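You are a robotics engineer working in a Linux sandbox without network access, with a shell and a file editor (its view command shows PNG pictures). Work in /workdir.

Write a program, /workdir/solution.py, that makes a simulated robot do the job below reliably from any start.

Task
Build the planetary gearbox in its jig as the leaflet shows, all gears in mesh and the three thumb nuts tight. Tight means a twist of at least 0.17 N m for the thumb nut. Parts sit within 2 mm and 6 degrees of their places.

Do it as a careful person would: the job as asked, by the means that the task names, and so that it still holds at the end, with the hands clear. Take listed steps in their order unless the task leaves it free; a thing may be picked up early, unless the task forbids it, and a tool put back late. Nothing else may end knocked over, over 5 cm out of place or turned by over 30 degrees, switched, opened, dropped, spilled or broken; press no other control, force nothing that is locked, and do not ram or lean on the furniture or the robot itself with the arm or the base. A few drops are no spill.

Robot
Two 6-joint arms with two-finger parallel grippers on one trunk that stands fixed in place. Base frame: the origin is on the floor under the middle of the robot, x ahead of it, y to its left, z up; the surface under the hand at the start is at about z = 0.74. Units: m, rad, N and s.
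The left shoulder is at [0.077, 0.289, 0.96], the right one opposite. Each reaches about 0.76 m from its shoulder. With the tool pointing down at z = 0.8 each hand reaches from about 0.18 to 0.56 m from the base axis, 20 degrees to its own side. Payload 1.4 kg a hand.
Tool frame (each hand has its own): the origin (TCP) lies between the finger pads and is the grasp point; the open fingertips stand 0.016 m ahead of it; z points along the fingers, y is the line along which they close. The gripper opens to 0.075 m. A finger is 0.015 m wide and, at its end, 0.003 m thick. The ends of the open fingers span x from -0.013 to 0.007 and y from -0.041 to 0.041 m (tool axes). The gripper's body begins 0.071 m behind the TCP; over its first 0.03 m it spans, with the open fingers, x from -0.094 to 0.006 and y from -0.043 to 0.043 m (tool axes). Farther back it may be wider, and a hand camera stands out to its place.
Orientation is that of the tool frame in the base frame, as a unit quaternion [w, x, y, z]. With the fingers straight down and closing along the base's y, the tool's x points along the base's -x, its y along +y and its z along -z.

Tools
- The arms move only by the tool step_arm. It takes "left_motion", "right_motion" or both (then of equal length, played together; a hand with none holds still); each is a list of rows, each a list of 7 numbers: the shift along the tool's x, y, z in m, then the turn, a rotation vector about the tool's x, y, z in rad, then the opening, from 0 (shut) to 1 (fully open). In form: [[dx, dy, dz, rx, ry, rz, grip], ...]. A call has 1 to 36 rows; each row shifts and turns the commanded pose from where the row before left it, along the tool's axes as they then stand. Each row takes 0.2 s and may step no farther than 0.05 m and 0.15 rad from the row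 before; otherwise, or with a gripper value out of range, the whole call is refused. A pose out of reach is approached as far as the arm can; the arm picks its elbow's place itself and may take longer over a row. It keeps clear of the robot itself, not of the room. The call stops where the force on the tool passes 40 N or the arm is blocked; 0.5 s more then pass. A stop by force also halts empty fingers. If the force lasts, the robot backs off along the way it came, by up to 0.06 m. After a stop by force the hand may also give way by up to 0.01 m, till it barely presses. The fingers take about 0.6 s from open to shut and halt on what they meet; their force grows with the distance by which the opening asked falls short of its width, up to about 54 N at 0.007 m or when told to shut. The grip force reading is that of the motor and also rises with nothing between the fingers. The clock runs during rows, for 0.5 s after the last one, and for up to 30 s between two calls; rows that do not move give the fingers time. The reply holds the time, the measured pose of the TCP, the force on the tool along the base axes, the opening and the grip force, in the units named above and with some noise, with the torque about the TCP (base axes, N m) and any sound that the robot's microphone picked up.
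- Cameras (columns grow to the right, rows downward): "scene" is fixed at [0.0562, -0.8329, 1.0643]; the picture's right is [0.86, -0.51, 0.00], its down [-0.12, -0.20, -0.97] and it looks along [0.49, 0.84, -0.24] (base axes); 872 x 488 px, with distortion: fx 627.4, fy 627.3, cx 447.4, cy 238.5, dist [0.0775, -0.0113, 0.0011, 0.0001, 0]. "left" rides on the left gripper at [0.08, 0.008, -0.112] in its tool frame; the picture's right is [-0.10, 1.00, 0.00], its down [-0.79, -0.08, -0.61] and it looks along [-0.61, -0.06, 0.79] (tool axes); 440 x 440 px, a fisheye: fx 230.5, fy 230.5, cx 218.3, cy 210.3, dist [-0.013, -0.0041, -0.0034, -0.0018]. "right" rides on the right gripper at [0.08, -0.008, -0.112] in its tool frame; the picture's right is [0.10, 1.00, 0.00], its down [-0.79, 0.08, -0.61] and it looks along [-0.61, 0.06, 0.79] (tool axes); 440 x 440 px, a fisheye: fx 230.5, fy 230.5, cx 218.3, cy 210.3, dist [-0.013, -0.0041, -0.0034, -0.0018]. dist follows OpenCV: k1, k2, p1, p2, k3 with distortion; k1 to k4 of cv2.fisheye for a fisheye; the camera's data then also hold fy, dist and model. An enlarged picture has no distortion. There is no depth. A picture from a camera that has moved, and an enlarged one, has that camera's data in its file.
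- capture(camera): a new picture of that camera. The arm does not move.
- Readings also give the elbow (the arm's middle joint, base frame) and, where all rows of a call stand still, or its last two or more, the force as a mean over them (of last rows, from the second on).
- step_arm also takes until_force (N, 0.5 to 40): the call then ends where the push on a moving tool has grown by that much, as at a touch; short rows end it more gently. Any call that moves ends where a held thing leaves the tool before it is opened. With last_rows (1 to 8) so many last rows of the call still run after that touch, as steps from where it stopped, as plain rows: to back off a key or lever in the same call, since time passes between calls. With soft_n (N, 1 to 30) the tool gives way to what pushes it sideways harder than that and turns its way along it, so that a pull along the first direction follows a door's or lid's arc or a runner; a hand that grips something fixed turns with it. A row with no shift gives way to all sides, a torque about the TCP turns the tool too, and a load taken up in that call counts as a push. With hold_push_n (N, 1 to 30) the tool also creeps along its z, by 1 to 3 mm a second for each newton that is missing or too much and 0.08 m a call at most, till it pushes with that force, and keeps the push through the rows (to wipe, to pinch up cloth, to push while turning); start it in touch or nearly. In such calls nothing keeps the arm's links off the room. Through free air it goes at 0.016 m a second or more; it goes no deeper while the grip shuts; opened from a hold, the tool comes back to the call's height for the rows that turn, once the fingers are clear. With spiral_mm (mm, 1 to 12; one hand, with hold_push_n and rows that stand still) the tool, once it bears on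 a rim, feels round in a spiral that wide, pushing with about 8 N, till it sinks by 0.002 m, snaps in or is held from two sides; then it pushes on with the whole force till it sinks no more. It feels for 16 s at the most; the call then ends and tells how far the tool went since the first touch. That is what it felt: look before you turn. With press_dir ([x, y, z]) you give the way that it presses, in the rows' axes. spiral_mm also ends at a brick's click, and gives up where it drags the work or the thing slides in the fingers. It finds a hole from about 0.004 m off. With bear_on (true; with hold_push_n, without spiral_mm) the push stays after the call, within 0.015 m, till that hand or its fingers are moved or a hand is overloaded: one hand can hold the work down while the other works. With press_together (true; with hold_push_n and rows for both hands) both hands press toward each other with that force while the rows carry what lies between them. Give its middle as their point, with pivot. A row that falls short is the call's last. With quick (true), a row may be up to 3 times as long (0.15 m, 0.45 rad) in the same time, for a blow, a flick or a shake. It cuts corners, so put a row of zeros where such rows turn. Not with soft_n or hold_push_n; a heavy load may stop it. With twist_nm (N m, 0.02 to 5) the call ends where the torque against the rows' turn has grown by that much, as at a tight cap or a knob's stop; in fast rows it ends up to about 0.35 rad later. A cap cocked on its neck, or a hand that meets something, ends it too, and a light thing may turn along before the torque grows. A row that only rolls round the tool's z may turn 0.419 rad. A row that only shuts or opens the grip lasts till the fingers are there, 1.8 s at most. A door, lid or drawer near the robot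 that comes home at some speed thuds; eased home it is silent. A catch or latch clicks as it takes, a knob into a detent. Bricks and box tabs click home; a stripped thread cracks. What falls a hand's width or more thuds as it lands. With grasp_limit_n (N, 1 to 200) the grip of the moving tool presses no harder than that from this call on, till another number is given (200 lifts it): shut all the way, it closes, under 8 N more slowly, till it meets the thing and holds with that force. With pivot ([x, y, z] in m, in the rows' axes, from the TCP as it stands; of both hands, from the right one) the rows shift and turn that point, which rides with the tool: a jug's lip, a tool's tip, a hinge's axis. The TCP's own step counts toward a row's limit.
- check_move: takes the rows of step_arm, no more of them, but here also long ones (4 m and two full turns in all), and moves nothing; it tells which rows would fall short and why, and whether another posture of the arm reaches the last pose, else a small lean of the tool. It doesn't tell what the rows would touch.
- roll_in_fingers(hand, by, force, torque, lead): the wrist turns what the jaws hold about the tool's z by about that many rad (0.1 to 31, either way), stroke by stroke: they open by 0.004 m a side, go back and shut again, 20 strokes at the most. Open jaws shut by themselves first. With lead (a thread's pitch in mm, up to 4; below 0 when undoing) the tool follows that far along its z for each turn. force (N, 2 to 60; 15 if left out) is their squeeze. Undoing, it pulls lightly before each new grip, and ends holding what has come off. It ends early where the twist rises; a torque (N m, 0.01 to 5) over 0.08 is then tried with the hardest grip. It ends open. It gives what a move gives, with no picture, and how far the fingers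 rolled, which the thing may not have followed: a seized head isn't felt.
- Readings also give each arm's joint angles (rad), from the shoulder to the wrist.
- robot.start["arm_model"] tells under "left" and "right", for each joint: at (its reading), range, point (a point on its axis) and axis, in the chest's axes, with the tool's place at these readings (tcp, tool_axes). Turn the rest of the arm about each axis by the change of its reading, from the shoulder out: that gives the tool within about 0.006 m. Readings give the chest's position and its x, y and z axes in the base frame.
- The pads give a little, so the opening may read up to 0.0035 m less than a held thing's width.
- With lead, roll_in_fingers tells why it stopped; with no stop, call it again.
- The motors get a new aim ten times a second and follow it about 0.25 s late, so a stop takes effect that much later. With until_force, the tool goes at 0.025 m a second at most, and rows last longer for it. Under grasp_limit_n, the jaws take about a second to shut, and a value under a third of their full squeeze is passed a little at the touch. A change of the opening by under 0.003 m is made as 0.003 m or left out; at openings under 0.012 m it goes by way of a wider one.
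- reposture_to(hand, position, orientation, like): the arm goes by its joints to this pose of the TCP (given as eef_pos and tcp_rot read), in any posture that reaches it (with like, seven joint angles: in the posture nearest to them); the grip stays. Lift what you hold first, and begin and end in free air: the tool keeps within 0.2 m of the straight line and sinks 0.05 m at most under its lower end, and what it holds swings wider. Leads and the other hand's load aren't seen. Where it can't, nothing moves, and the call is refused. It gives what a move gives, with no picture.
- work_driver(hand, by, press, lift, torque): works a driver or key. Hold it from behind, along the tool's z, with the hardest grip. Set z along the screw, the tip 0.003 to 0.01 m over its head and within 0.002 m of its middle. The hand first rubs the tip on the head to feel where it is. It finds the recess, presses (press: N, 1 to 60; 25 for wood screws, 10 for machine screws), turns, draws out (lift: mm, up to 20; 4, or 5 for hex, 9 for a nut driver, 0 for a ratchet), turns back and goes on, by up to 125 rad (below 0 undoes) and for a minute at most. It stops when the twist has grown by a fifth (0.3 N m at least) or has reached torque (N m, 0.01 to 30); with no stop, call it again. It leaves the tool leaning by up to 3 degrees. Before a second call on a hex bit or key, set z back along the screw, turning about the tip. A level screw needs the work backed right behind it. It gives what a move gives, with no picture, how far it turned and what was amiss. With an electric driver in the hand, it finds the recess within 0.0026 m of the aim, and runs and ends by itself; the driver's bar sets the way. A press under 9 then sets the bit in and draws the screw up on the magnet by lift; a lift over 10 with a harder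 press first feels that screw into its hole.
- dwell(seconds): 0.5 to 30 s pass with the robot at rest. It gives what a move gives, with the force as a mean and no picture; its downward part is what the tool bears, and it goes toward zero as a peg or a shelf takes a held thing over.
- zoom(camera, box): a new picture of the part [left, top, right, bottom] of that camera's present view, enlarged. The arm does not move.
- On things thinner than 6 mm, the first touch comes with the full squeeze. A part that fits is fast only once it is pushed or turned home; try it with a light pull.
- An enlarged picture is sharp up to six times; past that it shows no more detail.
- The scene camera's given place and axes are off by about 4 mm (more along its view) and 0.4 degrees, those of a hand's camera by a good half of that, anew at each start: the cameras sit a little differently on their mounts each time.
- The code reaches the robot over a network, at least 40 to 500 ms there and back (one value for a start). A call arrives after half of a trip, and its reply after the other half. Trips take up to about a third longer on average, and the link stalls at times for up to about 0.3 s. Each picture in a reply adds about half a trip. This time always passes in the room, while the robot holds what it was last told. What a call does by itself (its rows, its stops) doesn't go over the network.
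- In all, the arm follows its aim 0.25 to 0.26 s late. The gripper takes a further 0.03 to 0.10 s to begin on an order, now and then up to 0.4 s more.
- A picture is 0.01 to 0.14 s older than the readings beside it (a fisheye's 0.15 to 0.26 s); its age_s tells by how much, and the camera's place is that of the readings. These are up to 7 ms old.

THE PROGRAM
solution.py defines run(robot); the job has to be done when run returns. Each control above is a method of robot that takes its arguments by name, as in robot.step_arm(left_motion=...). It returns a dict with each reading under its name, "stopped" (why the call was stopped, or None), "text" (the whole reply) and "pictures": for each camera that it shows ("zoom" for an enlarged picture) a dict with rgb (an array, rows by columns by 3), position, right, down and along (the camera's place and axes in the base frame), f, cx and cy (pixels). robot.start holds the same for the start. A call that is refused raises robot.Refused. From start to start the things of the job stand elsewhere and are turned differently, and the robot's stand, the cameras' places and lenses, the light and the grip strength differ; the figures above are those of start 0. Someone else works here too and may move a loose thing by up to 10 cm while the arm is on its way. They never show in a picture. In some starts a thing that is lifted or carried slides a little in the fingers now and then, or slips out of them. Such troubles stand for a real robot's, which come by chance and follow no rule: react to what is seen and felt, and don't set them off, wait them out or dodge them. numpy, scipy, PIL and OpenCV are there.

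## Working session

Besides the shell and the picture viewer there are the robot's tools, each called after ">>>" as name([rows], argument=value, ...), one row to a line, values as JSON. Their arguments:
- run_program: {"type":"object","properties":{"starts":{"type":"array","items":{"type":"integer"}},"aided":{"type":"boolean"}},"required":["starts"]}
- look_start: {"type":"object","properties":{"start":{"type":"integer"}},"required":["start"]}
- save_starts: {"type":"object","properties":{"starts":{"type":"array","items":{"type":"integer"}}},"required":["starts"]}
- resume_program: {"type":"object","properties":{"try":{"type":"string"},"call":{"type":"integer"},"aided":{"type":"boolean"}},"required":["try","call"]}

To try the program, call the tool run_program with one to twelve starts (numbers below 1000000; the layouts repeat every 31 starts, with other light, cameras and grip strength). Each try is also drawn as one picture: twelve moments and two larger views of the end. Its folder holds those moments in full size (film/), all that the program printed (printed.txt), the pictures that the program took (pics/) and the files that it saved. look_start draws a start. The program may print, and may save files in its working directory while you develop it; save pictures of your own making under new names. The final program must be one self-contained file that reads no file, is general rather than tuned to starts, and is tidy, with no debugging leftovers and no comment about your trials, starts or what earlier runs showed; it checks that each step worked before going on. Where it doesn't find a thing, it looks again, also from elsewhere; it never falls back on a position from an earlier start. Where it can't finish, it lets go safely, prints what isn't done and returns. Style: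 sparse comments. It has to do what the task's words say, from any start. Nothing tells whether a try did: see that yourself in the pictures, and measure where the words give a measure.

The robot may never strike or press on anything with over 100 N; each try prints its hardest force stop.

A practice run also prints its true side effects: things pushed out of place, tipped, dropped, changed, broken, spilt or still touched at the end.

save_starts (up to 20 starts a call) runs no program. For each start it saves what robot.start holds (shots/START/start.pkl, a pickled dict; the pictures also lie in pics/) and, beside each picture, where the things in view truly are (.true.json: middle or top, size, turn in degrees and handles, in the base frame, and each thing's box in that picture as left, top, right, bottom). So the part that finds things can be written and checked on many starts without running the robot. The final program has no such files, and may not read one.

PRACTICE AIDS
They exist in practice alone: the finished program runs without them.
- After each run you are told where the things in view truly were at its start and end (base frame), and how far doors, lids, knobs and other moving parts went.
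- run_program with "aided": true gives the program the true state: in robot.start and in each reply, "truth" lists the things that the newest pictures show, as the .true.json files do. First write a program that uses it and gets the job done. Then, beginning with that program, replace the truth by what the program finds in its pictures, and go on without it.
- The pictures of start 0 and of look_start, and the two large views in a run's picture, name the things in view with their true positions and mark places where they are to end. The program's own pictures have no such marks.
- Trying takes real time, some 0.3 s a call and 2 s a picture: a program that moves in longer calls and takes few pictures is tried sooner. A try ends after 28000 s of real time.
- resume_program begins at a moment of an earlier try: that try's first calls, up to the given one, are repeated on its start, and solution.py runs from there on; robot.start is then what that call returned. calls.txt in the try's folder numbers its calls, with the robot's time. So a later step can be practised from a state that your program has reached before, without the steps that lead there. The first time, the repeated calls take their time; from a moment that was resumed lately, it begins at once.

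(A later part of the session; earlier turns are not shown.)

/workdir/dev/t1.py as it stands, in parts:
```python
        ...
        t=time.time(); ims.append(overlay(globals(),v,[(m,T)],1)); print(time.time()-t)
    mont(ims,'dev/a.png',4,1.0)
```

```bash
cd /workdir; ls runs/032_start250 runs/032_start250/film; ls runs/032_start250/pics | wc -l; ls runs/032_start250/pics | tail -5; head -20 runs/032_start250/calls.txt; cat dev/hook.py | head -150
```

```text
runs/032_start250:
calls.txt
film
film.png
pics
printed.txt
solution.py

runs/032_start250/film:
00_0s.png
01_23s.png
02_65s.png
03_89s.png
04_114s.png
05_159s.png
06_202s.png
07_288s.png
08_362s.png
09_449s.png
10_624s.png
11_684s.png
392
466_zoom.png
468_zoom.json
468_zoom.png
469_zoom.json
469_zoom.png
1 2.7 s step_arm
2 4.9 s step_arm
3 5.1 s zoom
4 7.9 s step_arm
5 8.1 s zoom
6 8.3 s zoom
7 10.4 s step_arm
8 10.6 s zoom
9 14.0 s step_arm
10 14.2 s zoom
11 16.4 s step_arm
12 16.6 s zoom
13 20.1 s step_arm
14 20.2 s zoom
15 23.3 s step_arm
16 23.4 s zoom
17 29.5 s step_arm
18 29.6 s zoom
19 32.7 s step_arm
20 32.9 s zoom

# ---- development hooks
import pickle, time, os, sys, functools, traceback
NOW=[0.0]; LOG=[]; TRUTH=[]; CALLS=[0]; T0=time.time()
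START=int(os.environ.get('MOCK_START') or (os.getcwd().split('start')[-1] if 'start' in os.getcwd() else 0))
def fmt(x):
    if isinstance(x,np.ndarray): return '['+' '.join('%.1f'%v for v in x.ravel())+']'
    if isinstance(x,(float,np.floating)): return '%.2f'%x
    return str(x)
def say(*a):
    with open('trace.txt','a') as f: print('[%6.1f #%d r%d]'%(NOW[0],CALLS[0],time.time()-T0),*[fmt(x) for x in a],file=f)
np.set_printoptions(suppress=True,linewidth=200)
def wrap_(cls,name):
    def deco(f):
        orig=getattr(cls,name)
        setattr(cls,name,lambda *a,**k: f(orig,*a,**k))
    return deco
@wrap_(Arm,'take')
def _(o,self,reply):
    o(self,reply); NOW[0]=reply['time']
    LOG.append((NOW[0],self.name,self.read,getattr(self,'aim',None),self.force,self.torque,self.width,self.joints))
    if reply['stopped']: say('STOP',reply['stopped'][:130])
    extra=[l[:200] for l in reply['text'].split('\n') if l and l!=reply['stopped'] and not l.startswith(('time','left_','right_','chest','left joints allow','right joints allow','stops so far'))]
    if extra: say('TEXT',extra)
def slim(v): return {k:x for k,x in v.__dict__.items() if k not in('soft','hand','colours')}
def mm6(d): return np.r_[d[:3]*1e3,d[3:]/DEG]
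KNOWN=[]; BENCH=[None]
def watch(things):
    for t in things:
        if 'centre' not in t: continue
        if t['name']=='ring gear' and t['centre'][2]>0.78 and t.get('tilt',0)<2: continue
        c=np.array(t['centre']); same=[k for k in KNOWN if k['name']==t['name']]
        near=min(same,key=lambda k:norm(np.array(k['centre'])-c),default=None)
        d=norm(np.array(near['centre'])-c) if near else 9
        if d<2.2*MM and abs(near.get('tilt',0)-t.get('tilt',0))<3: continue
        if BENCH[0] and any(a.load and norm(apply(a.pose@a.in_hand,a.load.mesh.middle)-c)<0.014 for a in BENCH[0].arms): continue
        if d<0.012 or (near and len(same)>={'planet gear':6,'ring gear':2,'thumb nut':3}.get(t['name'],1) and 'planet' not in t['name'] and 'nut' not in t['name']): KNOWN.remove(near)
        KNOWN.append(t)
        if BENCH[0] and NOW[0]>60: say('    TRUE',t['name'],apply(inv(BENCH[0].jig),c)*1e3,'yaw %.0f'%wrap(t.get('yaw',0)-yaw_of(BENCH[0].jig)/DEG,360),'tilt',t.get('tilt'))
@wrap_(Bench,'__init__')
def _(o,self,robot): o(self,robot); BENCH[0]=self
class Spy:
    def __init__(s,r): s.r=r; s.start=r.start; s.Refused=r.Refused; TRUTH[:]=r.start.get('truth',[]); watch(TRUTH)
    def __getattr__(s,n):
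        f=getattr(s.r,n)
        def g(**k):
            r=f(**k); CALLS[0]+=1
            if r.get('truth'): TRUTH[:]=r['truth']; watch(r['truth'])
            return r
        return g
NV=[0]; LASTVIEW=[None]
def keep(tag,view,bodies=(),**extra):
    os.makedirs('v',exist_ok=True); NV[0]+=1; name='v/%03d_%s'%(NV[0],tag.replace(' ','_'))
    d=slim(view); d['rgb']=cv2.imencode('.png',view.rgb,[cv2.IMWRITE_PNG_COMPRESSION,1])[1]
    names={id(k.mesh):k.name for k in KIT}; names[id(BASE)]='base'
    pickle.dump(dict(d,bodies=[(names[id(m)],T) for m,T in bodies],time=NOW[0],truth=list(TRUTH),**extra),open(name+'.pkl','wb'))
    return NV[0]
@wrap_(Arm,'look')
def _(o,self,*a):
    v=o(self,*a); v.arm=self.name; v.width=self.width; LASTVIEW[0]=v; return v
MATCHED=[None]; _match=match
def match(*a):
    MATCHED[0]=_match(*a); return MATCHED[0]
def stack(b): return [(p.kind.name,p.T) for p in b.built]
@wrap_(Scout,'identify')
def _(o,self,arm,view,kind,*a,**k):
    r=o(self,arm,view,kind,*a,**k); b=r or MATCHED[0][0]
    n=keep('id '+kind.name,view,[(kind.mesh,b.T)],ok=bool(r),jig=self.jig,built=stack(self))
    say('identify v%d'%n,kind.name,'OK' if r else 'no','edge',b.score,'col',b.colour,'n %d'%b.count,'tilt %.0f'%(tilt_of(b.T)/DEG),apply(inv(self.jig),apply(b.T,kind.mesh.middle))*1e3,'low %.1f'%(apply(b.T,kind.mesh.points)[:,2].min()*1e3))
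    return r
@wrap_(Scout,'scan')
def _(o,self,middle,*a):
    v=o(self,middle,*a); n=keep('scan',v,[(p.mesh,p.T) for p in self.loose],jig=self.jig); say('scan v%d'%n,apply(inv(self.jig),middle)*1e3); return v
KINDS={k.name:k for k in KIT}
def checkpoint(b,tag):
    P=lambda L:[(p.kind.name,p.T) for p in L]
    pickle.dump(dict(jig=b.jig,loose=P(b.loose),built=P(b.built),clutter=b.clutter,arms=[(a.errors,a.seat,a.given_mount,a.lens) for a in b.arms],
        more=[(a.aim,a.opening,None,a.load and a.load.kind.name,a.in_hand) for a in b.arms],calls=CALLS[0],start=dict(b.robot.start),nv=NV[0]),open('state_%s.pkl'%tag,'wb'))
    say('CHECKPOINT',tag,CALLS[0])
def restore(robot,path,cls):
    S=pickle.load(open('/workdir/runs/'+os.environ.get('MOCK_STATE',path),'rb')); robot.start=S['start']; CALLS[0]=S['calls']
    b=cls(robot); b.jig=S['jig']; b.lay_ground(); b.clutter=S['clutter']
    b.loose=[Part(KINDS[n],T) for n,T in S['loose']]; b.built=[Part(KINDS[n],T) for n,T in S.get('built',[])]
    r=robot.dwell(seconds=0.5)
    for k,a in enumerate(b.arms):
        a.errors,a.seat,a.given_mount,a.lens=S['arms'][k]; a.take(r); a.aim=a.read; a.opening=a.width
        if 'more' in S:
            a.aim,a.opening,_,n,a.in_hand=S['more'][k]; a.load=n and Part(KINDS[n],np.eye(4))
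    return b
CRED=[None]; _cred=credible
def credible(*a):
    CRED[0]=_cred(*a); return CRED[0]
@wrap_(Bench,'free_fingers')
def _(o,self,arm,relief):
    z=arm.goal[2,3]; w=arm.width; o(self,arm,relief)
    if arm.goal[2,3]>z+1e-4: say(' FREE FINGERS',(arm.goal[2,3]-z)*1e3,w*1e3,arm.opening*1e3)
CLEAR=[0,0]
@wrap_(Bench,'clear')
def _(o,self,arm,Ts,relief):
    r=o(self,arm,Ts,relief); CLEAR[:]=r.min(),r.argmin()/len(r),Ts[:,2,3].max(); return r
@wrap_(Bench,'cross')
def _(o,self,arm,T,relief):
    o(self,arm,T,relief)
    if CLEAR[0]<=0.01: say(' CROSS NOT CLEAR',arm.name,CLEAR[0]*1e3,CLEAR[1],CLEAR[2],T[:3,3]*1e3)
@wrap_(Builder,'wedged')
def _(o,self,*a):
    r=o(self,*a)
    if r: say(' WEDGED')
    return r
@wrap_(Handler,'check_load')
def _(o,self,arm,side=None):
    before=arm.in_hand; r=o(self,arm,side); best=CRED[0]
    if best is not MATCHED[0][0]: say(' NOT CREDIBLE',MATCHED[0][0].score,'n %d'%MATCHED[0][0].count)
    n=keep('held '+arm.load.kind.name,LASTVIEW[0],[(arm.load.mesh,best.T)],jig=self.jig,built=stack(self))
    say('held v%d'%n,arm.load.kind.name,'edge',best.score,'width %.1f'%(arm.width*1e3),'change',mm6(between(before,arm.in_hand)))
    return r
FITS=[]; _fit=fit
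def fit(*a):
    f=_fit(*a); FITS.append(f); del FITS[:-20]; return f
_ranged=ranged
def ranged(view,side,mesh,T,cover):
    R=_ranged(view,side,mesh,T,cover); best=max(FITS[-5:],key=lambda f:f.score-8*norm((f.T-T)[:3,3]))
    sight,other=(unit(apply(T,mesh.middle)-v.T[:3,3]) for v in (view,side)); d=apply(best.T,mesh.middle)-apply(T,mesh.middle)
    n=keep('side',side,[(mesh,best.T)],mono=T,cover=cover.clip(0,9).astype(np.float16),eye=view.T)
    say(' ranged v%d'%n,'no' if R is T else 'by %.1f'%((R-T)[:3,3]@sight*1e3),'edge',best.score,'n %d'%best.count,'miss %.1f'%(d@unit(np.cross(sight,other))*1e3),'angle %.0f'%(np.arccos(sight@other)/DEG)); return R
@wrap_(Bench,'observe')
def _(o,self,arm):
    r=o(self,arm)
    if not r: say(' NO SIDE VIEW')
    return r
@wrap_(Builder,'on_course')
def _(o,self,arm,target):
    r=o(self,arm,target); say(' on course' if r else ' OFF COURSE',mm6(between(target,nearest_twin(arm.load.kind,inv(self.jig)@arm.pose@arm.in_hand,target)))); return r
@wrap_(Arm,'approach')
def _(o,self,T):
    c=CALLS[0]; o(self,T); say(' approach',mm6(between(T,self.pose)),'calls',CALLS[0]-c)
@wrap_(Arm,'orbit')
def _(o,self,centre,angle,*a,**k):
    y=self.pose; o(self,centre,angle,*a,**k)
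    if angle<0: say(' orbit %.0f got %.0f'%(angle/DEG,wrap(yaw_of(self.pose@inv(y))-angle)/DEG+angle/DEG),mm6(between(self.goal,self.pose))[:3],'F',self.force,'twist %.3f'%(self.torque+np.cross(self.pose[:3,3]-centre,self.force))[2],'w %.1f'%(self.width*1e3))
@wrap_(Stroke,'turn')
def _(o,self,to,**k):
    arm=self.arm; h=self.heading; o(self,to,**k)
    if to<h and arm.opening==0 and not arm.pending: say(' orbit %.0f got %.0f'%((to-h)/DEG,(self.heading-h)/DEG),mm6(between(self.tool(self.heading),arm.pose))[:3],'F',arm.force,'twist %.3f'%(arm.torque+np.cross(arm.pose[:3,3]-self.axis(self.heading),arm.force))[2],'w %.1f'%(arm.width*1e3),*(['drift',(self.places-self.places[3])[:3]*1e3] if not hasattr(self,'told') else [])); self.told=1
@wrap_(Stroke,'tighten')
def _(o,self,*a):
    r=o(self,*a); say('TIGHT' if r else 'NOT TIGHT'); return r
@wrap_(Fitter,'best_stroke')
def _(o,self,nut):
    r=o(self,nut); say('SCREW',r.arm.name,'pitch %.0f'%(np.arccos(-r.hold[2,2])/DEG),'range %.0f %.0f'%(r.first/DEG,r.last/DEG),nut.T[:3,3]*1e3); return r
```

View /workdir/runs/032_start250/film.png

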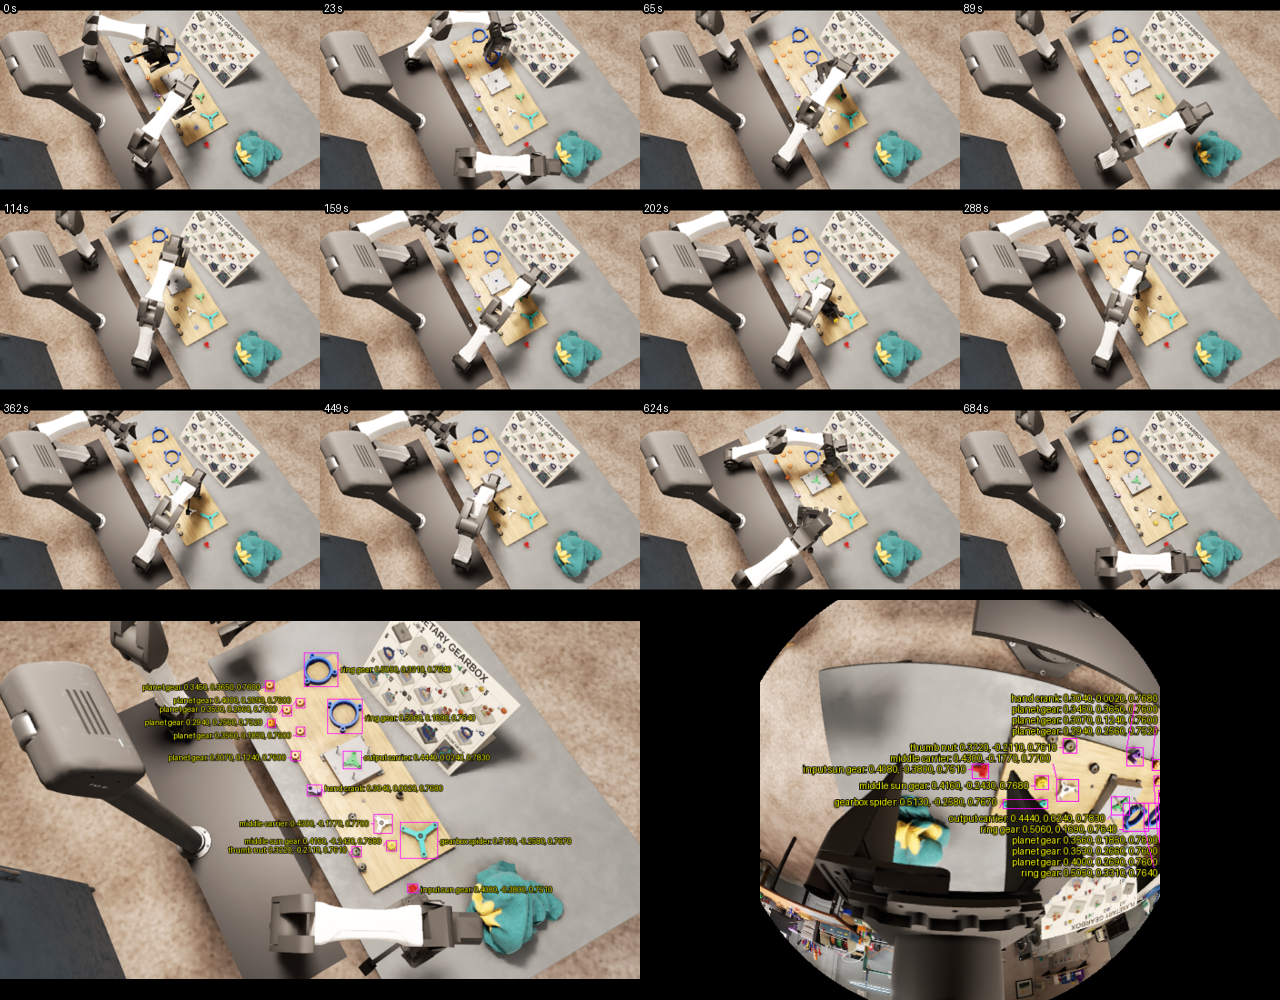

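```bash
cd /workdir; cat > dev/sheet.py <<'EOF'
import sys,glob,os,cv2,numpy as np
# usage: sheet.py run first last [step] size=.. cols=..
run=sys.argv[1]; opt=dict(a.split('=') for a in sys.argv if '=' in a); a=[x for x in sys.argv[2:] if '=' not in x]
fs=sorted(glob.glob(run+'/pics/*_zoom.png'),key=lambda f:int(os.path.basename(f).split('_')[0]))
num=lambda f:int(os.path.basename(f).split('_')[0])
sel=[]
for x in a:
    if '-' in x: lo,hi=map(int,x.split('-')); sel+=[f for f in fs if lo<=num(f)<=hi]
    else: sel+=[f for f in fs if num(f)==int(x)]
sel=sel[::int(opt.get('step',1))]
S=int(opt.get('size',200)); C=int(opt.get('cols',8))
ims=[]
for f in sel:
    im=cv2.resize(cv2.imread(f),(S,S),interpolation=cv2.INTER_AREA); cv2.putText(im,str(num(f)),(3,14),0,0.5,(0,0,0),3); cv2.putText(im,str(num(f)),(3,14),0,0.5,(0,255,255),1); ims.append(im)
while len(ims)%C: ims.append(np.zeros((S,S,3),np.uint8))
cv2.imwrite('dev/a.png',np.vstack([np.hstack(ims[i:i+C]) for i in range(0,len(ims),C)])); print(len(sel))
EOF
ls runs/032_start250/pics/*_zoom.png | sed 's/.*\///; s/_zoom.png//' | tr '\n' ' '; python dev/sheet.py runs/032_start250 95-230 size=180 cols=9; cat runs/032_start250/pics/466_zoom.json | head -40
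```

```text
003 006 007 010 012 015 017 020 023 025 029 032 033 035 038 040 043 045 048 050 053 054 055 056 057 058 060 061 062 063 066 068 069 071 073 075 076 077 079 081 082 083 085 086 087 088 089 092 096 098 099 103 109 110 111 118 119 120 124 125 126 128 135 136 137 147 148 149 154 155 156 159 165 168 172 175 182 183 184 185 199 200 201 203 204 206 208 209 210 211 213 219 220 221 222 233 234 235 237 238 240 242 247 249 250 253 254 257 258 261 262 264 271 272 274 276 279 281 282 285 290 291 293 295 299 301 302 304 310 311 314 316 319 322 323 327 332 333 335 338 341 343 344 346 353 354 356 358 361 364 365 369 374 375 377 380 384 386 387 390 392 393 395 402 403 405 407 410 413 414 417 423 424 426 428 432 434 435 437 440 446 447 449 452 455 458 459 461 462 465 466 468 469 47
{"position": [0.3614, -0.1201, 1.0154], "right": [-0.8993, 0.4316, -0.0714], "down": [0.1316, 0.4226, 0.8968], "along": [0.4172, 0.797, -0.4368], "f": 469.7, "cx": 227.1, "cy": 539.7, "age_s": 0.185}
```

View /workdir/dev/a.png

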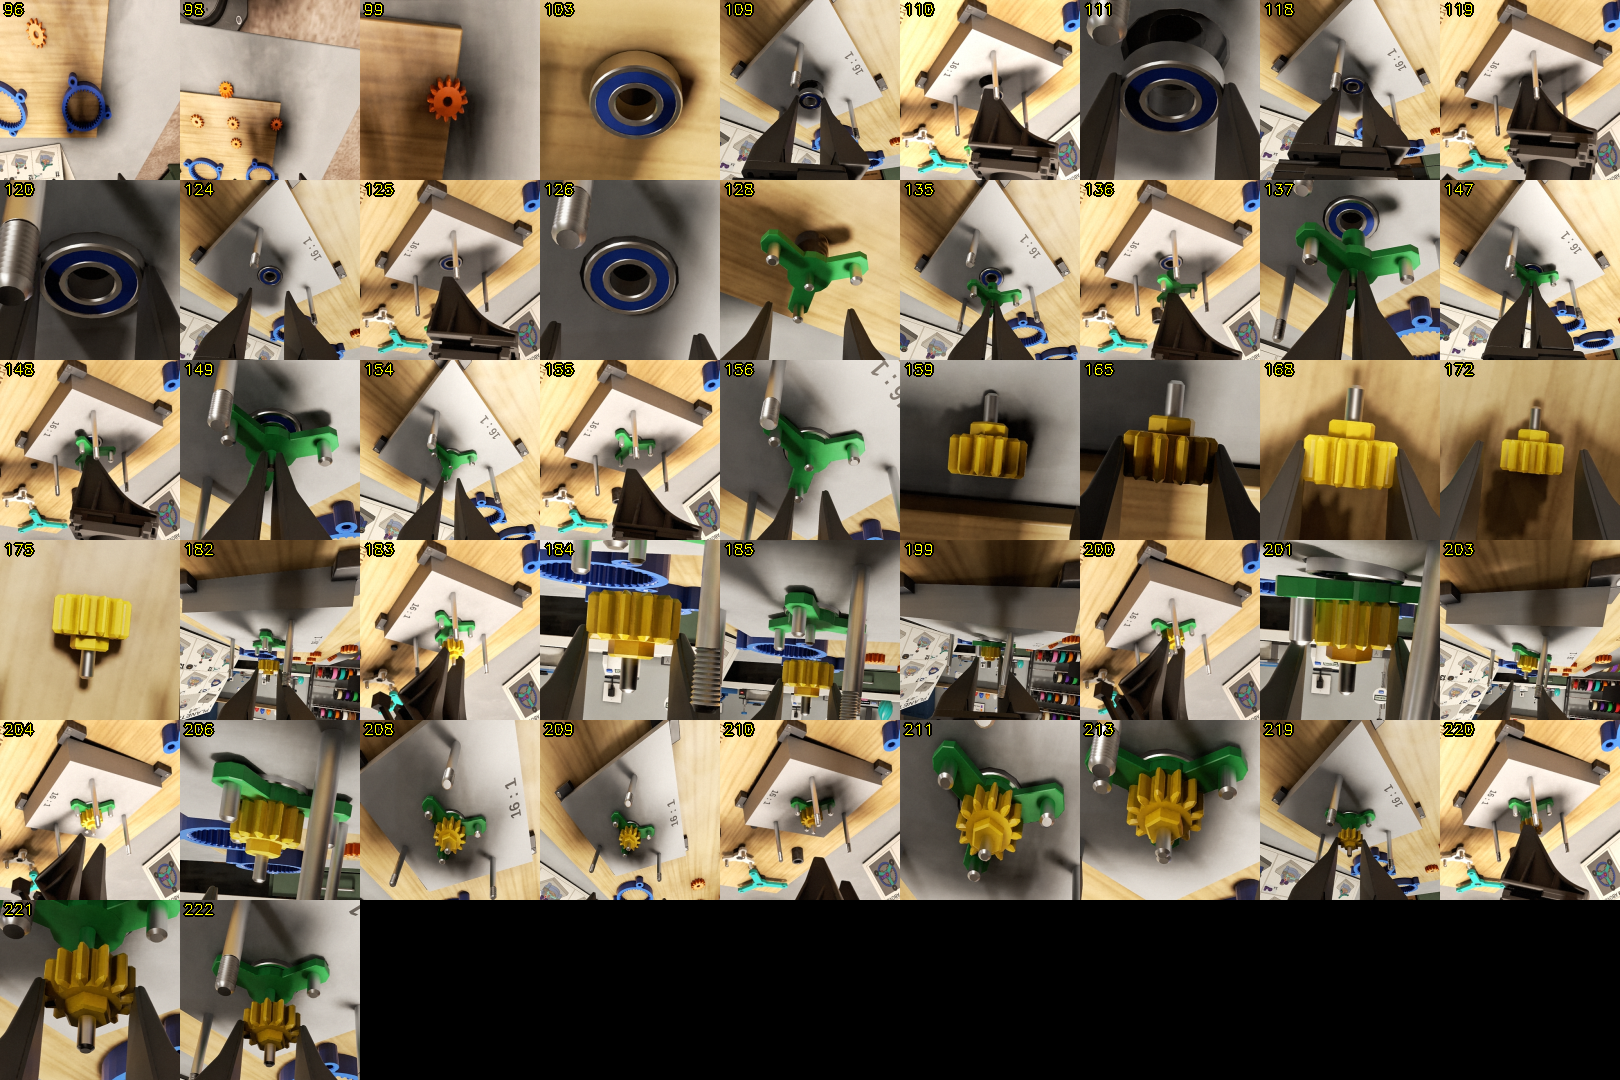

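```bash
cd /workdir; python dev/sheet.py runs/032_start250 182-184 199-201 204 210 468 size=440 cols=3; sed -n 160,186p runs/032_start250/calls.txt | tr '\n' ';'; for k in 182 183 199 200; do cat runs/032_start250/pics/${k}_zoom.json; echo; done; ls runs/032_start250/pics | grep -v zoom | head
```

```text
9
160 237.9 s step_arm;161 239.3 s step_arm;162 243.1 s step_arm;163 244.0 s step_arm;164 245.3 s step_arm;165 249.1 s step_arm;166 250.0 s step_arm;167 251.0 s step_arm;168 251.1 s zoom;169 251.8 s zoom;170 252.4 s zoom;171 255.3 s step_arm;172 255.5 s zoom;173 256.2 s zoom;174 256.9 s zoom;175 261.2 s step_arm;176 261.4 s zoom;177 261.6 s zoom;178 262.3 s zoom;179 263.0 s zoom;180 266.6 s step_arm;181 266.7 s zoom;182 269.2 s step_arm;183 270.6 s step_arm;184 271.7 s step_arm;185 274.8 s step_arm;186 274.9 s zoom;{"position": [0.4101, -0.1183, 0.8225], "right": [-0.9721, 0.2165, -0.0898], "down": [-0.0959, -0.0183, 0.9952], "along": [0.2139, 0.976, 0.0386], "f": 267.7, "cx": 218.0, "cy": 346.7, "age_s": 0.191}
{"position": [0.2047, 0.3368, 1.0391], "right": [0.816, 0.5778, -0.0182], "down": [0.07, -0.0674, 0.9953], "along": [0.5739, -0.8133, -0.0955], "f": 821.6, "cx": 207.5, "cy": 663.8, "age_s": 0.231}
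{"position": [0.4142, -0.1182, 0.8042], "right": [-0.977, 0.1971, -0.0818], "down": [-0.0934, -0.0502, 0.9944], "along": [0.1919, 0.9791, 0.0674], "f": 275.4, "cx": 220.5, "cy": 313.7, "age_s": 0.172}
{"position": [0.2047, 0.3368, 1.0391], "right": [0.8161, 0.5777, -0.0182], "down": [0.07, -0.0674, 0.9953], "along": [0.5738, -0.8134, -0.0954], "f": 821.6, "cx": 207.5, "cy": 663.8, "age_s": 0.245}
000_left.json
000_left.png
000_right.json
000_right.png
000_scene.json
000_scene.png
```

View /workdir/dev/a.png

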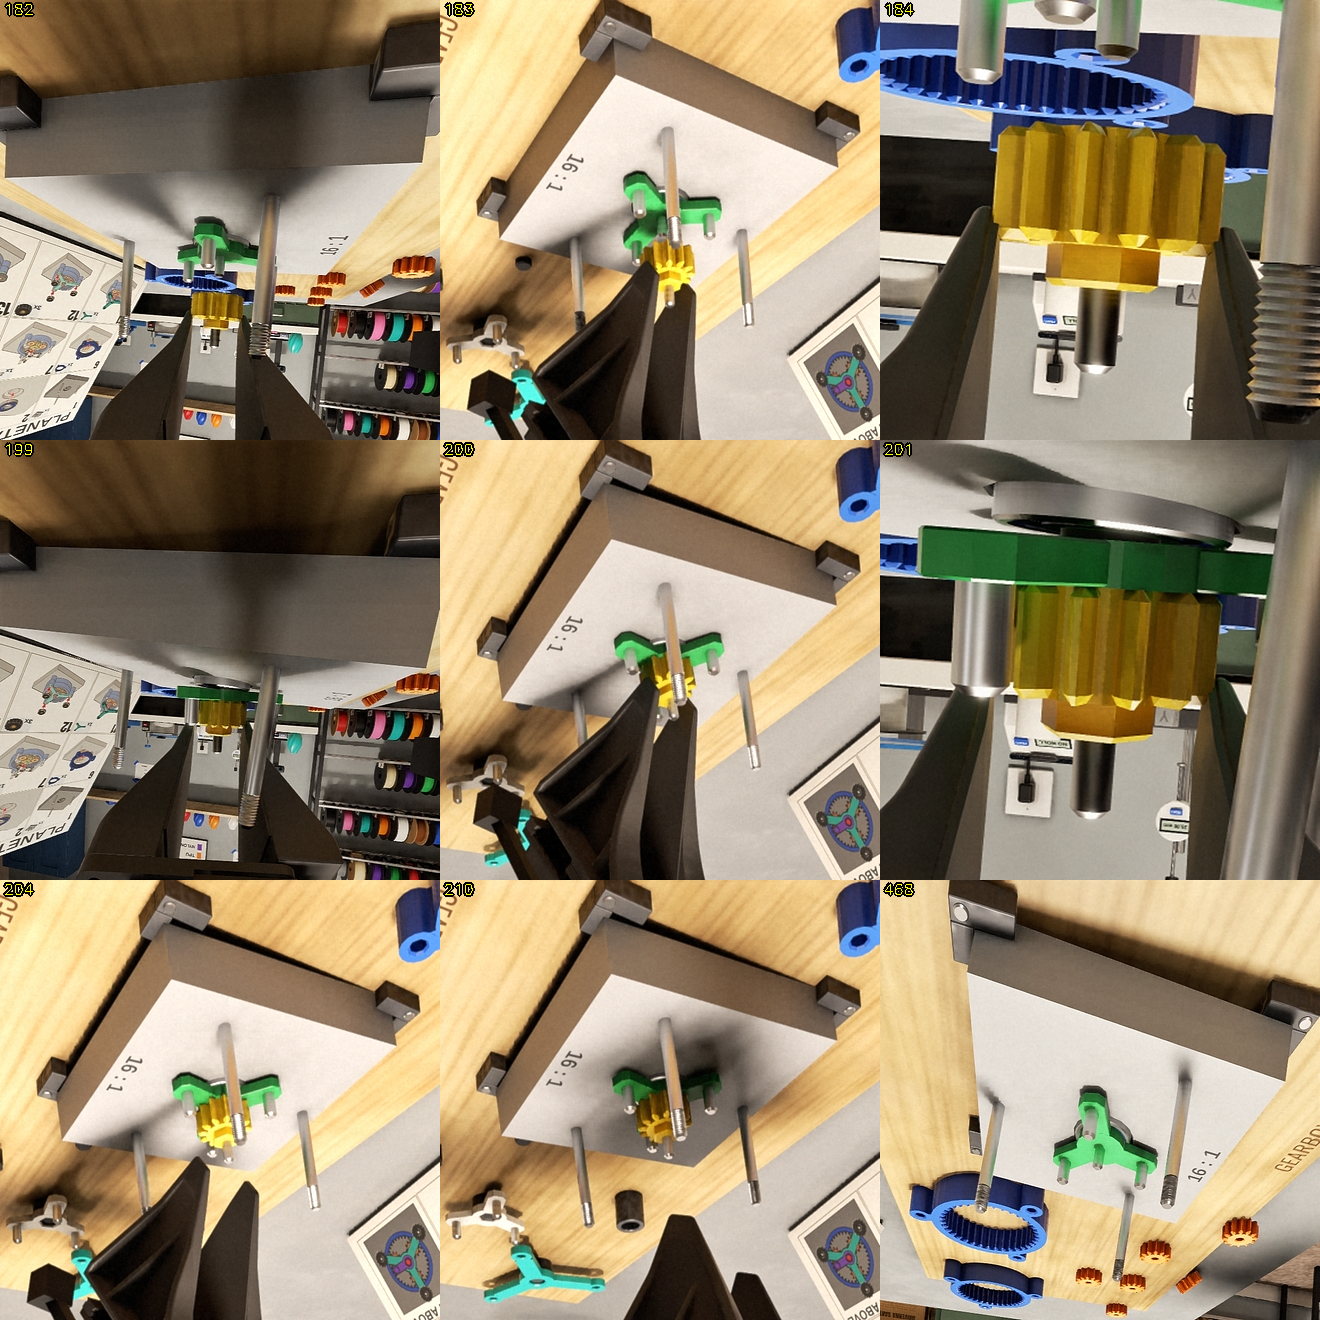

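```bash
cd /workdir; python dev/sheet.py runs/032_start256 95-300 size=160 cols=10; wc -l runs/032_start256/calls.txt
```

```text
119
536 runs/032_start256/calls.txt
```

View /workdir/dev/a.png

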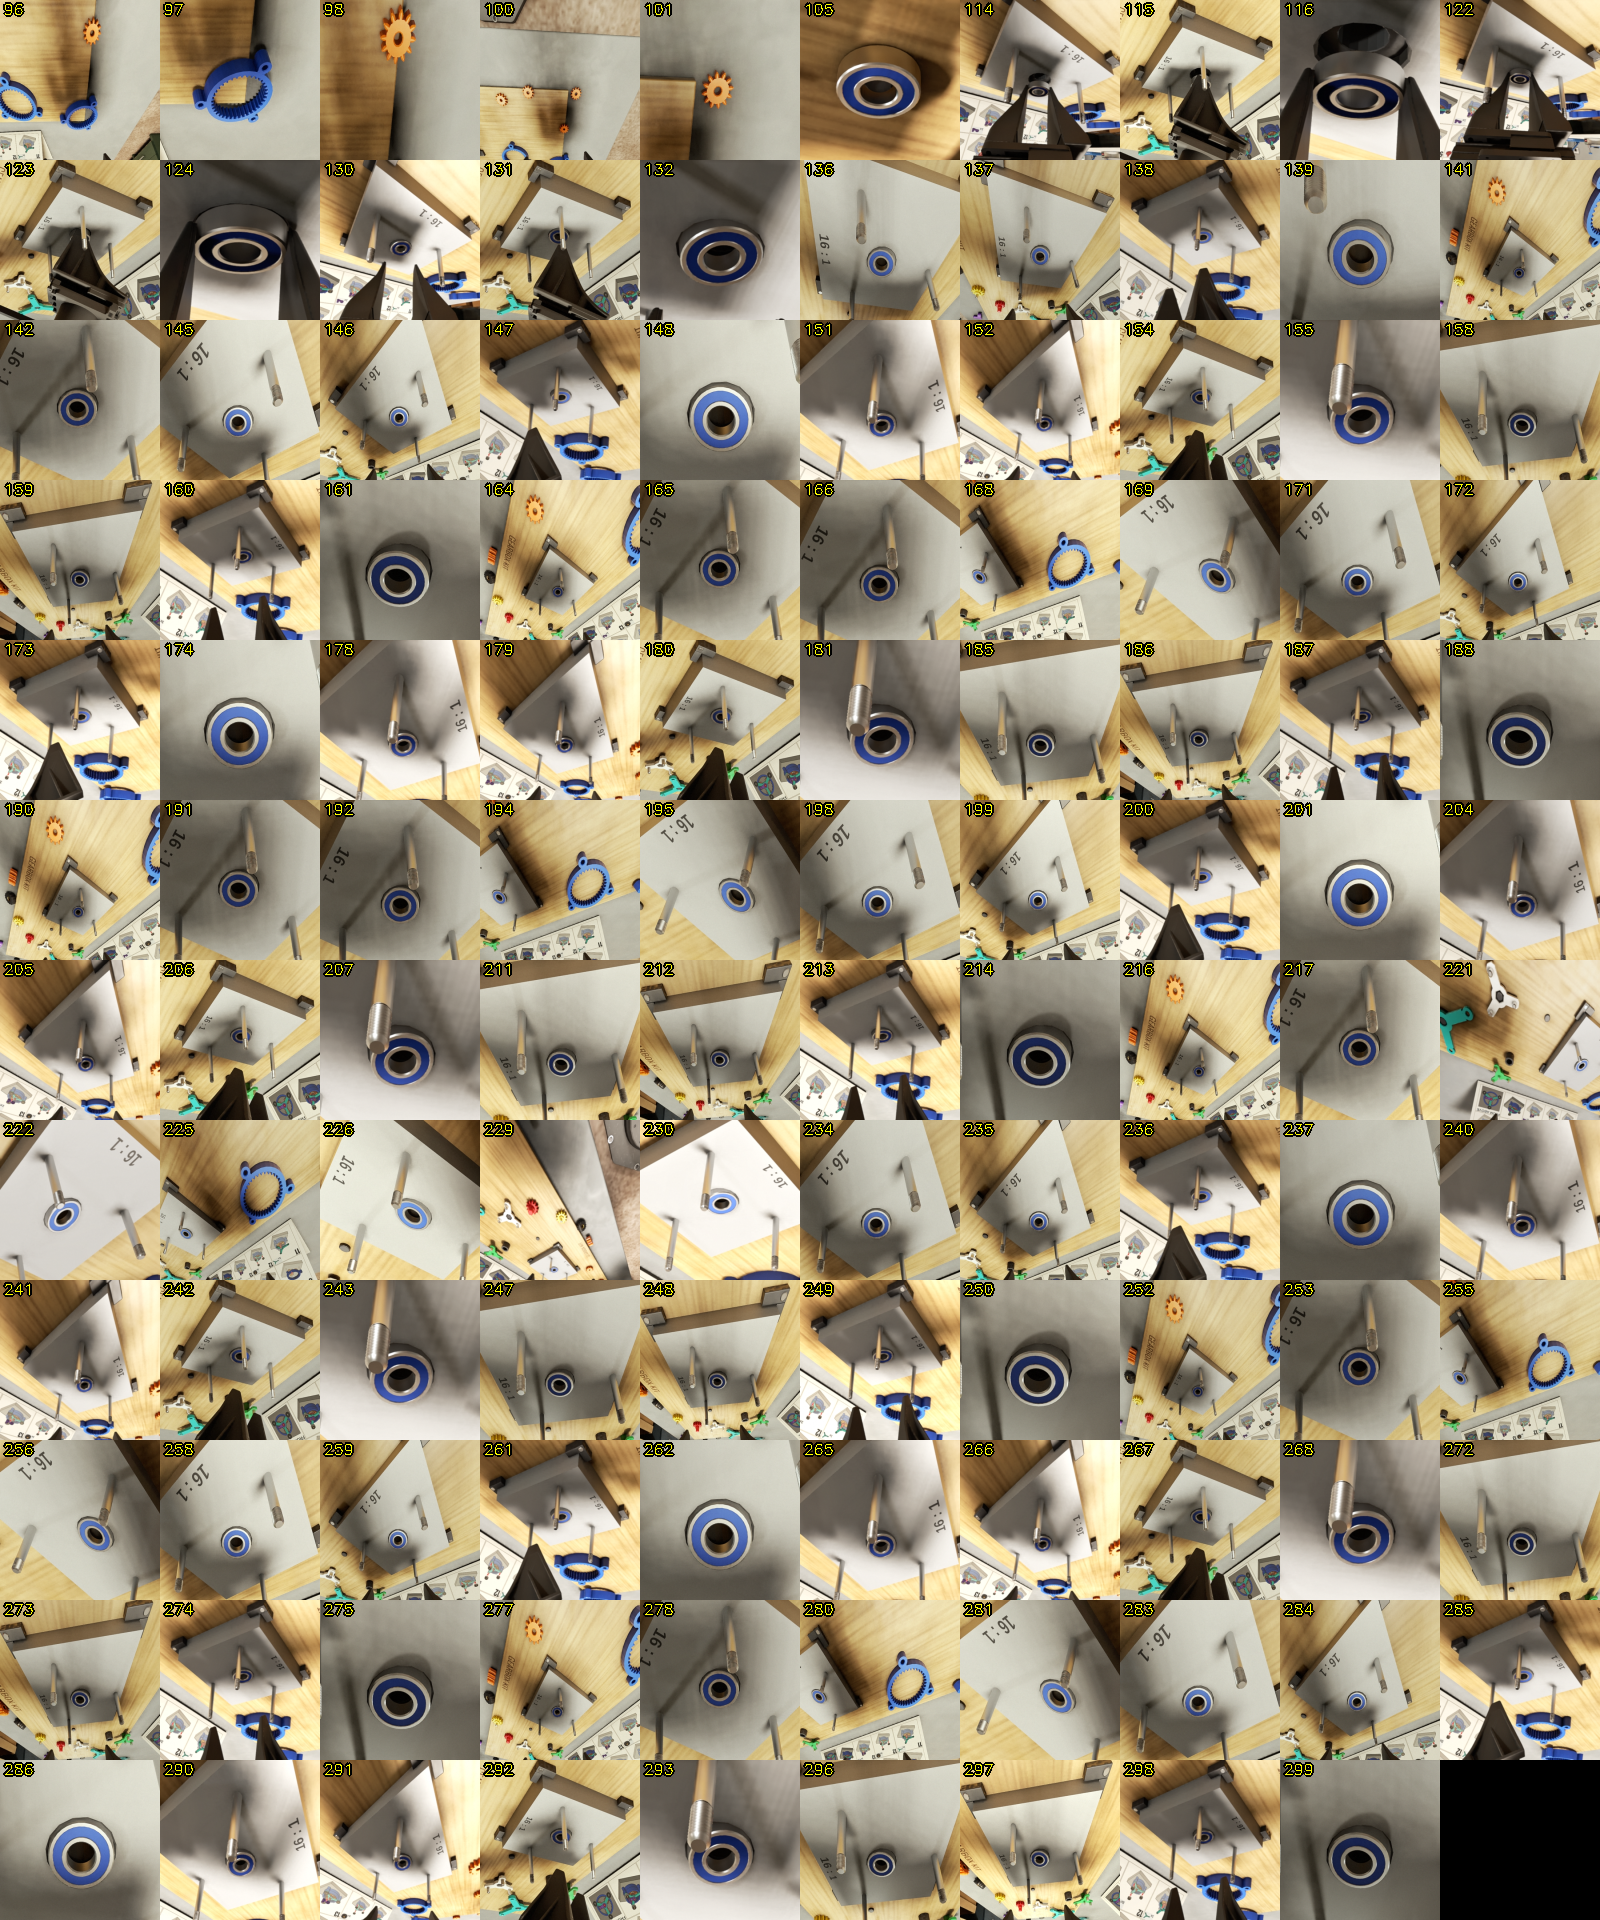

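```bash
cd /workdir; ls runs/032_start253/pics/*_zoom.png | wc -l;  ls runs/032_start253/pics/*_zoom.png | sed 's/.*\///; s/_zoom.png//' | sort -n | tail -1; python dev/sheet.py runs/032_start253 380-640 size=160 cols=10
```

```text
421
848
135
```

View /workdir/dev/a.png

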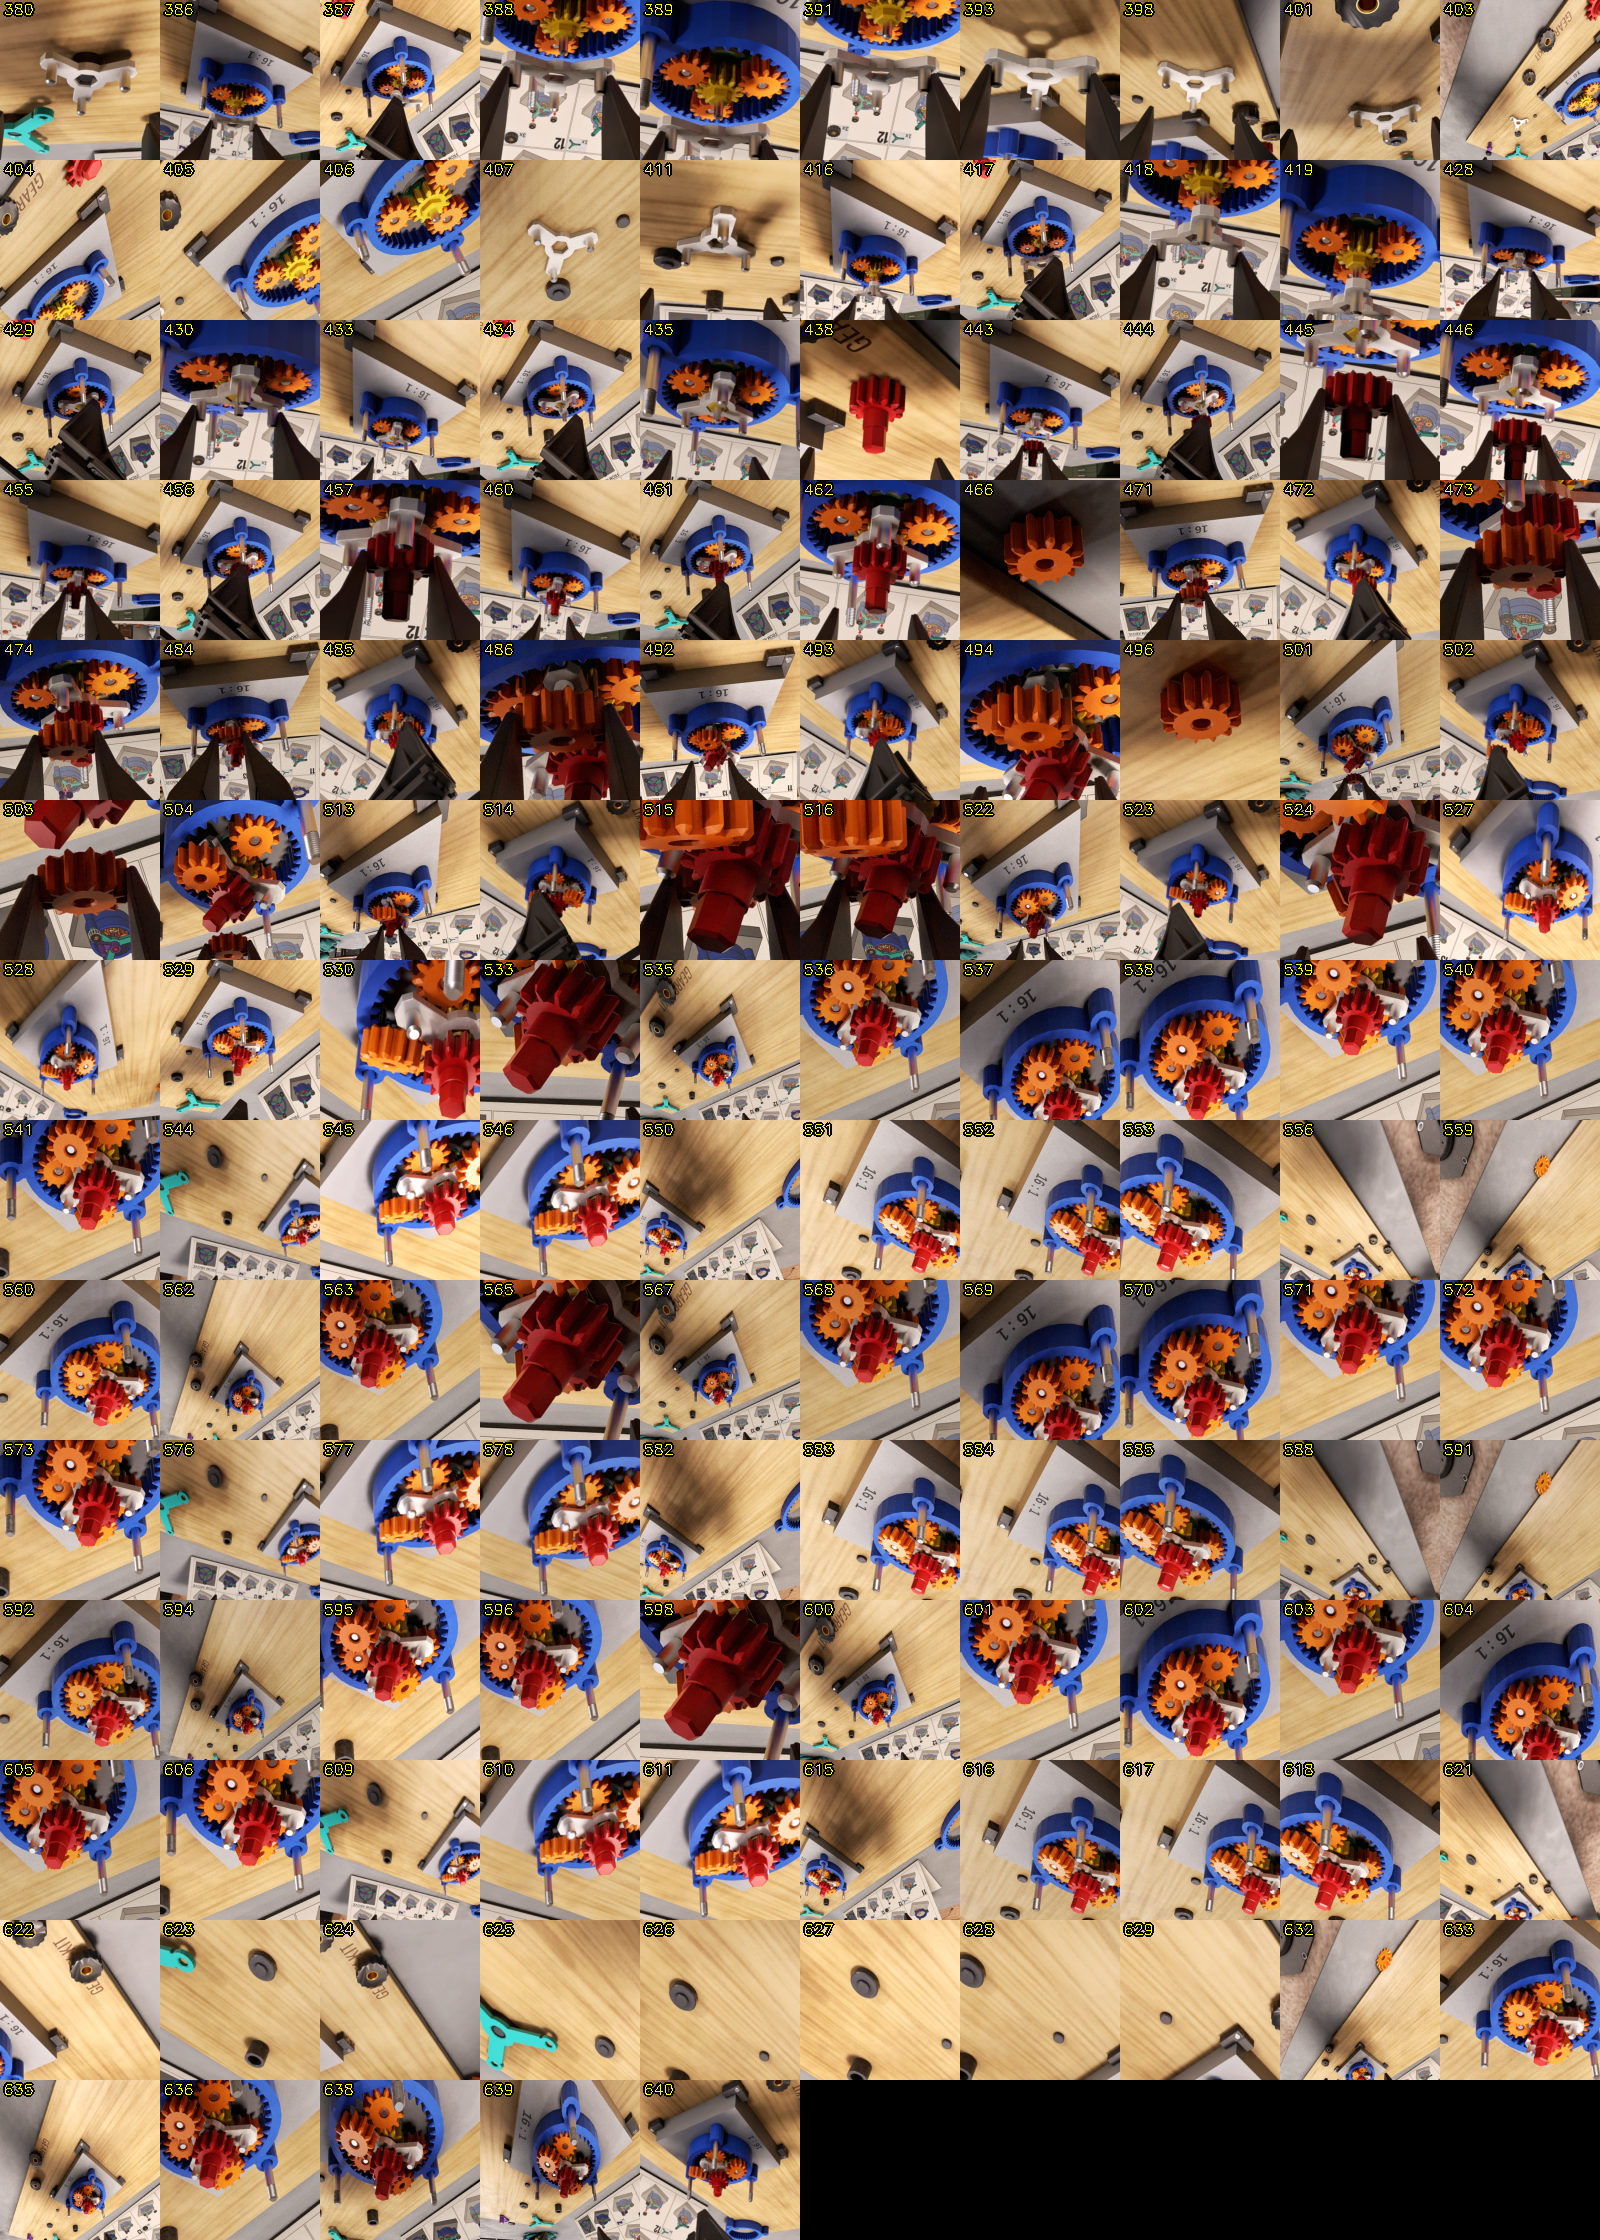

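```bash
cd /workdir; python dev/sheet.py runs/032_start253 462 474 486 494 501-504 513-516 523 524 527 530 541 545 553 638 size=360 cols=5; awk '$1>=440 && $1<=490' runs/032_start253/calls.txt | tr '\n' ';'
```

```text
20
440 582.5 s zoom;441 582.8 s zoom;442 584.0 s step_arm;443 584.9 s step_arm;444 585.7 s step_arm;445 588.2 s step_arm;446 588.3 s zoom;447 588.7 s zoom;448 589.0 s zoom;449 594.2 s step_arm;450 594.3 s zoom;451 596.5 s step_arm;452 597.9 s step_arm;453 599.0 s step_arm;454 603.9 s step_arm;455 604.0 s zoom;456 604.3 s zoom;457 604.6 s zoom;458 605.2 s zoom;459 606.9 s step_arm;460 607.8 s step_arm;461 608.6 s step_arm;462 609.4 s step_arm;463 610.3 s step_arm;464 611.2 s step_arm;465 612.5 s step_arm;466 613.3 s step_arm;467 613.5 s zoom;468 613.8 s zoom;469 614.1 s zoom;470 614.6 s zoom;471 616.0 s step_arm;472 616.8 s step_arm;473 617.7 s step_arm;474 620.1 s step_arm;475 620.2 s zoom;476 620.5 s zoom;477 620.9 s zoom;478 625.2 s step_arm;479 627.8 s step_arm;480 628.0 s zoom;481 628.1 s zoom;482 628.5 s zoom;483 628.8 s zoom;484 632.2 s step_arm;485 635.6 s step_arm;486 635.8 s zoom;487 638.5 s step_arm;488 638.6 s zoom;489 638.9 s zoom;490 639.7 s zoom;
```

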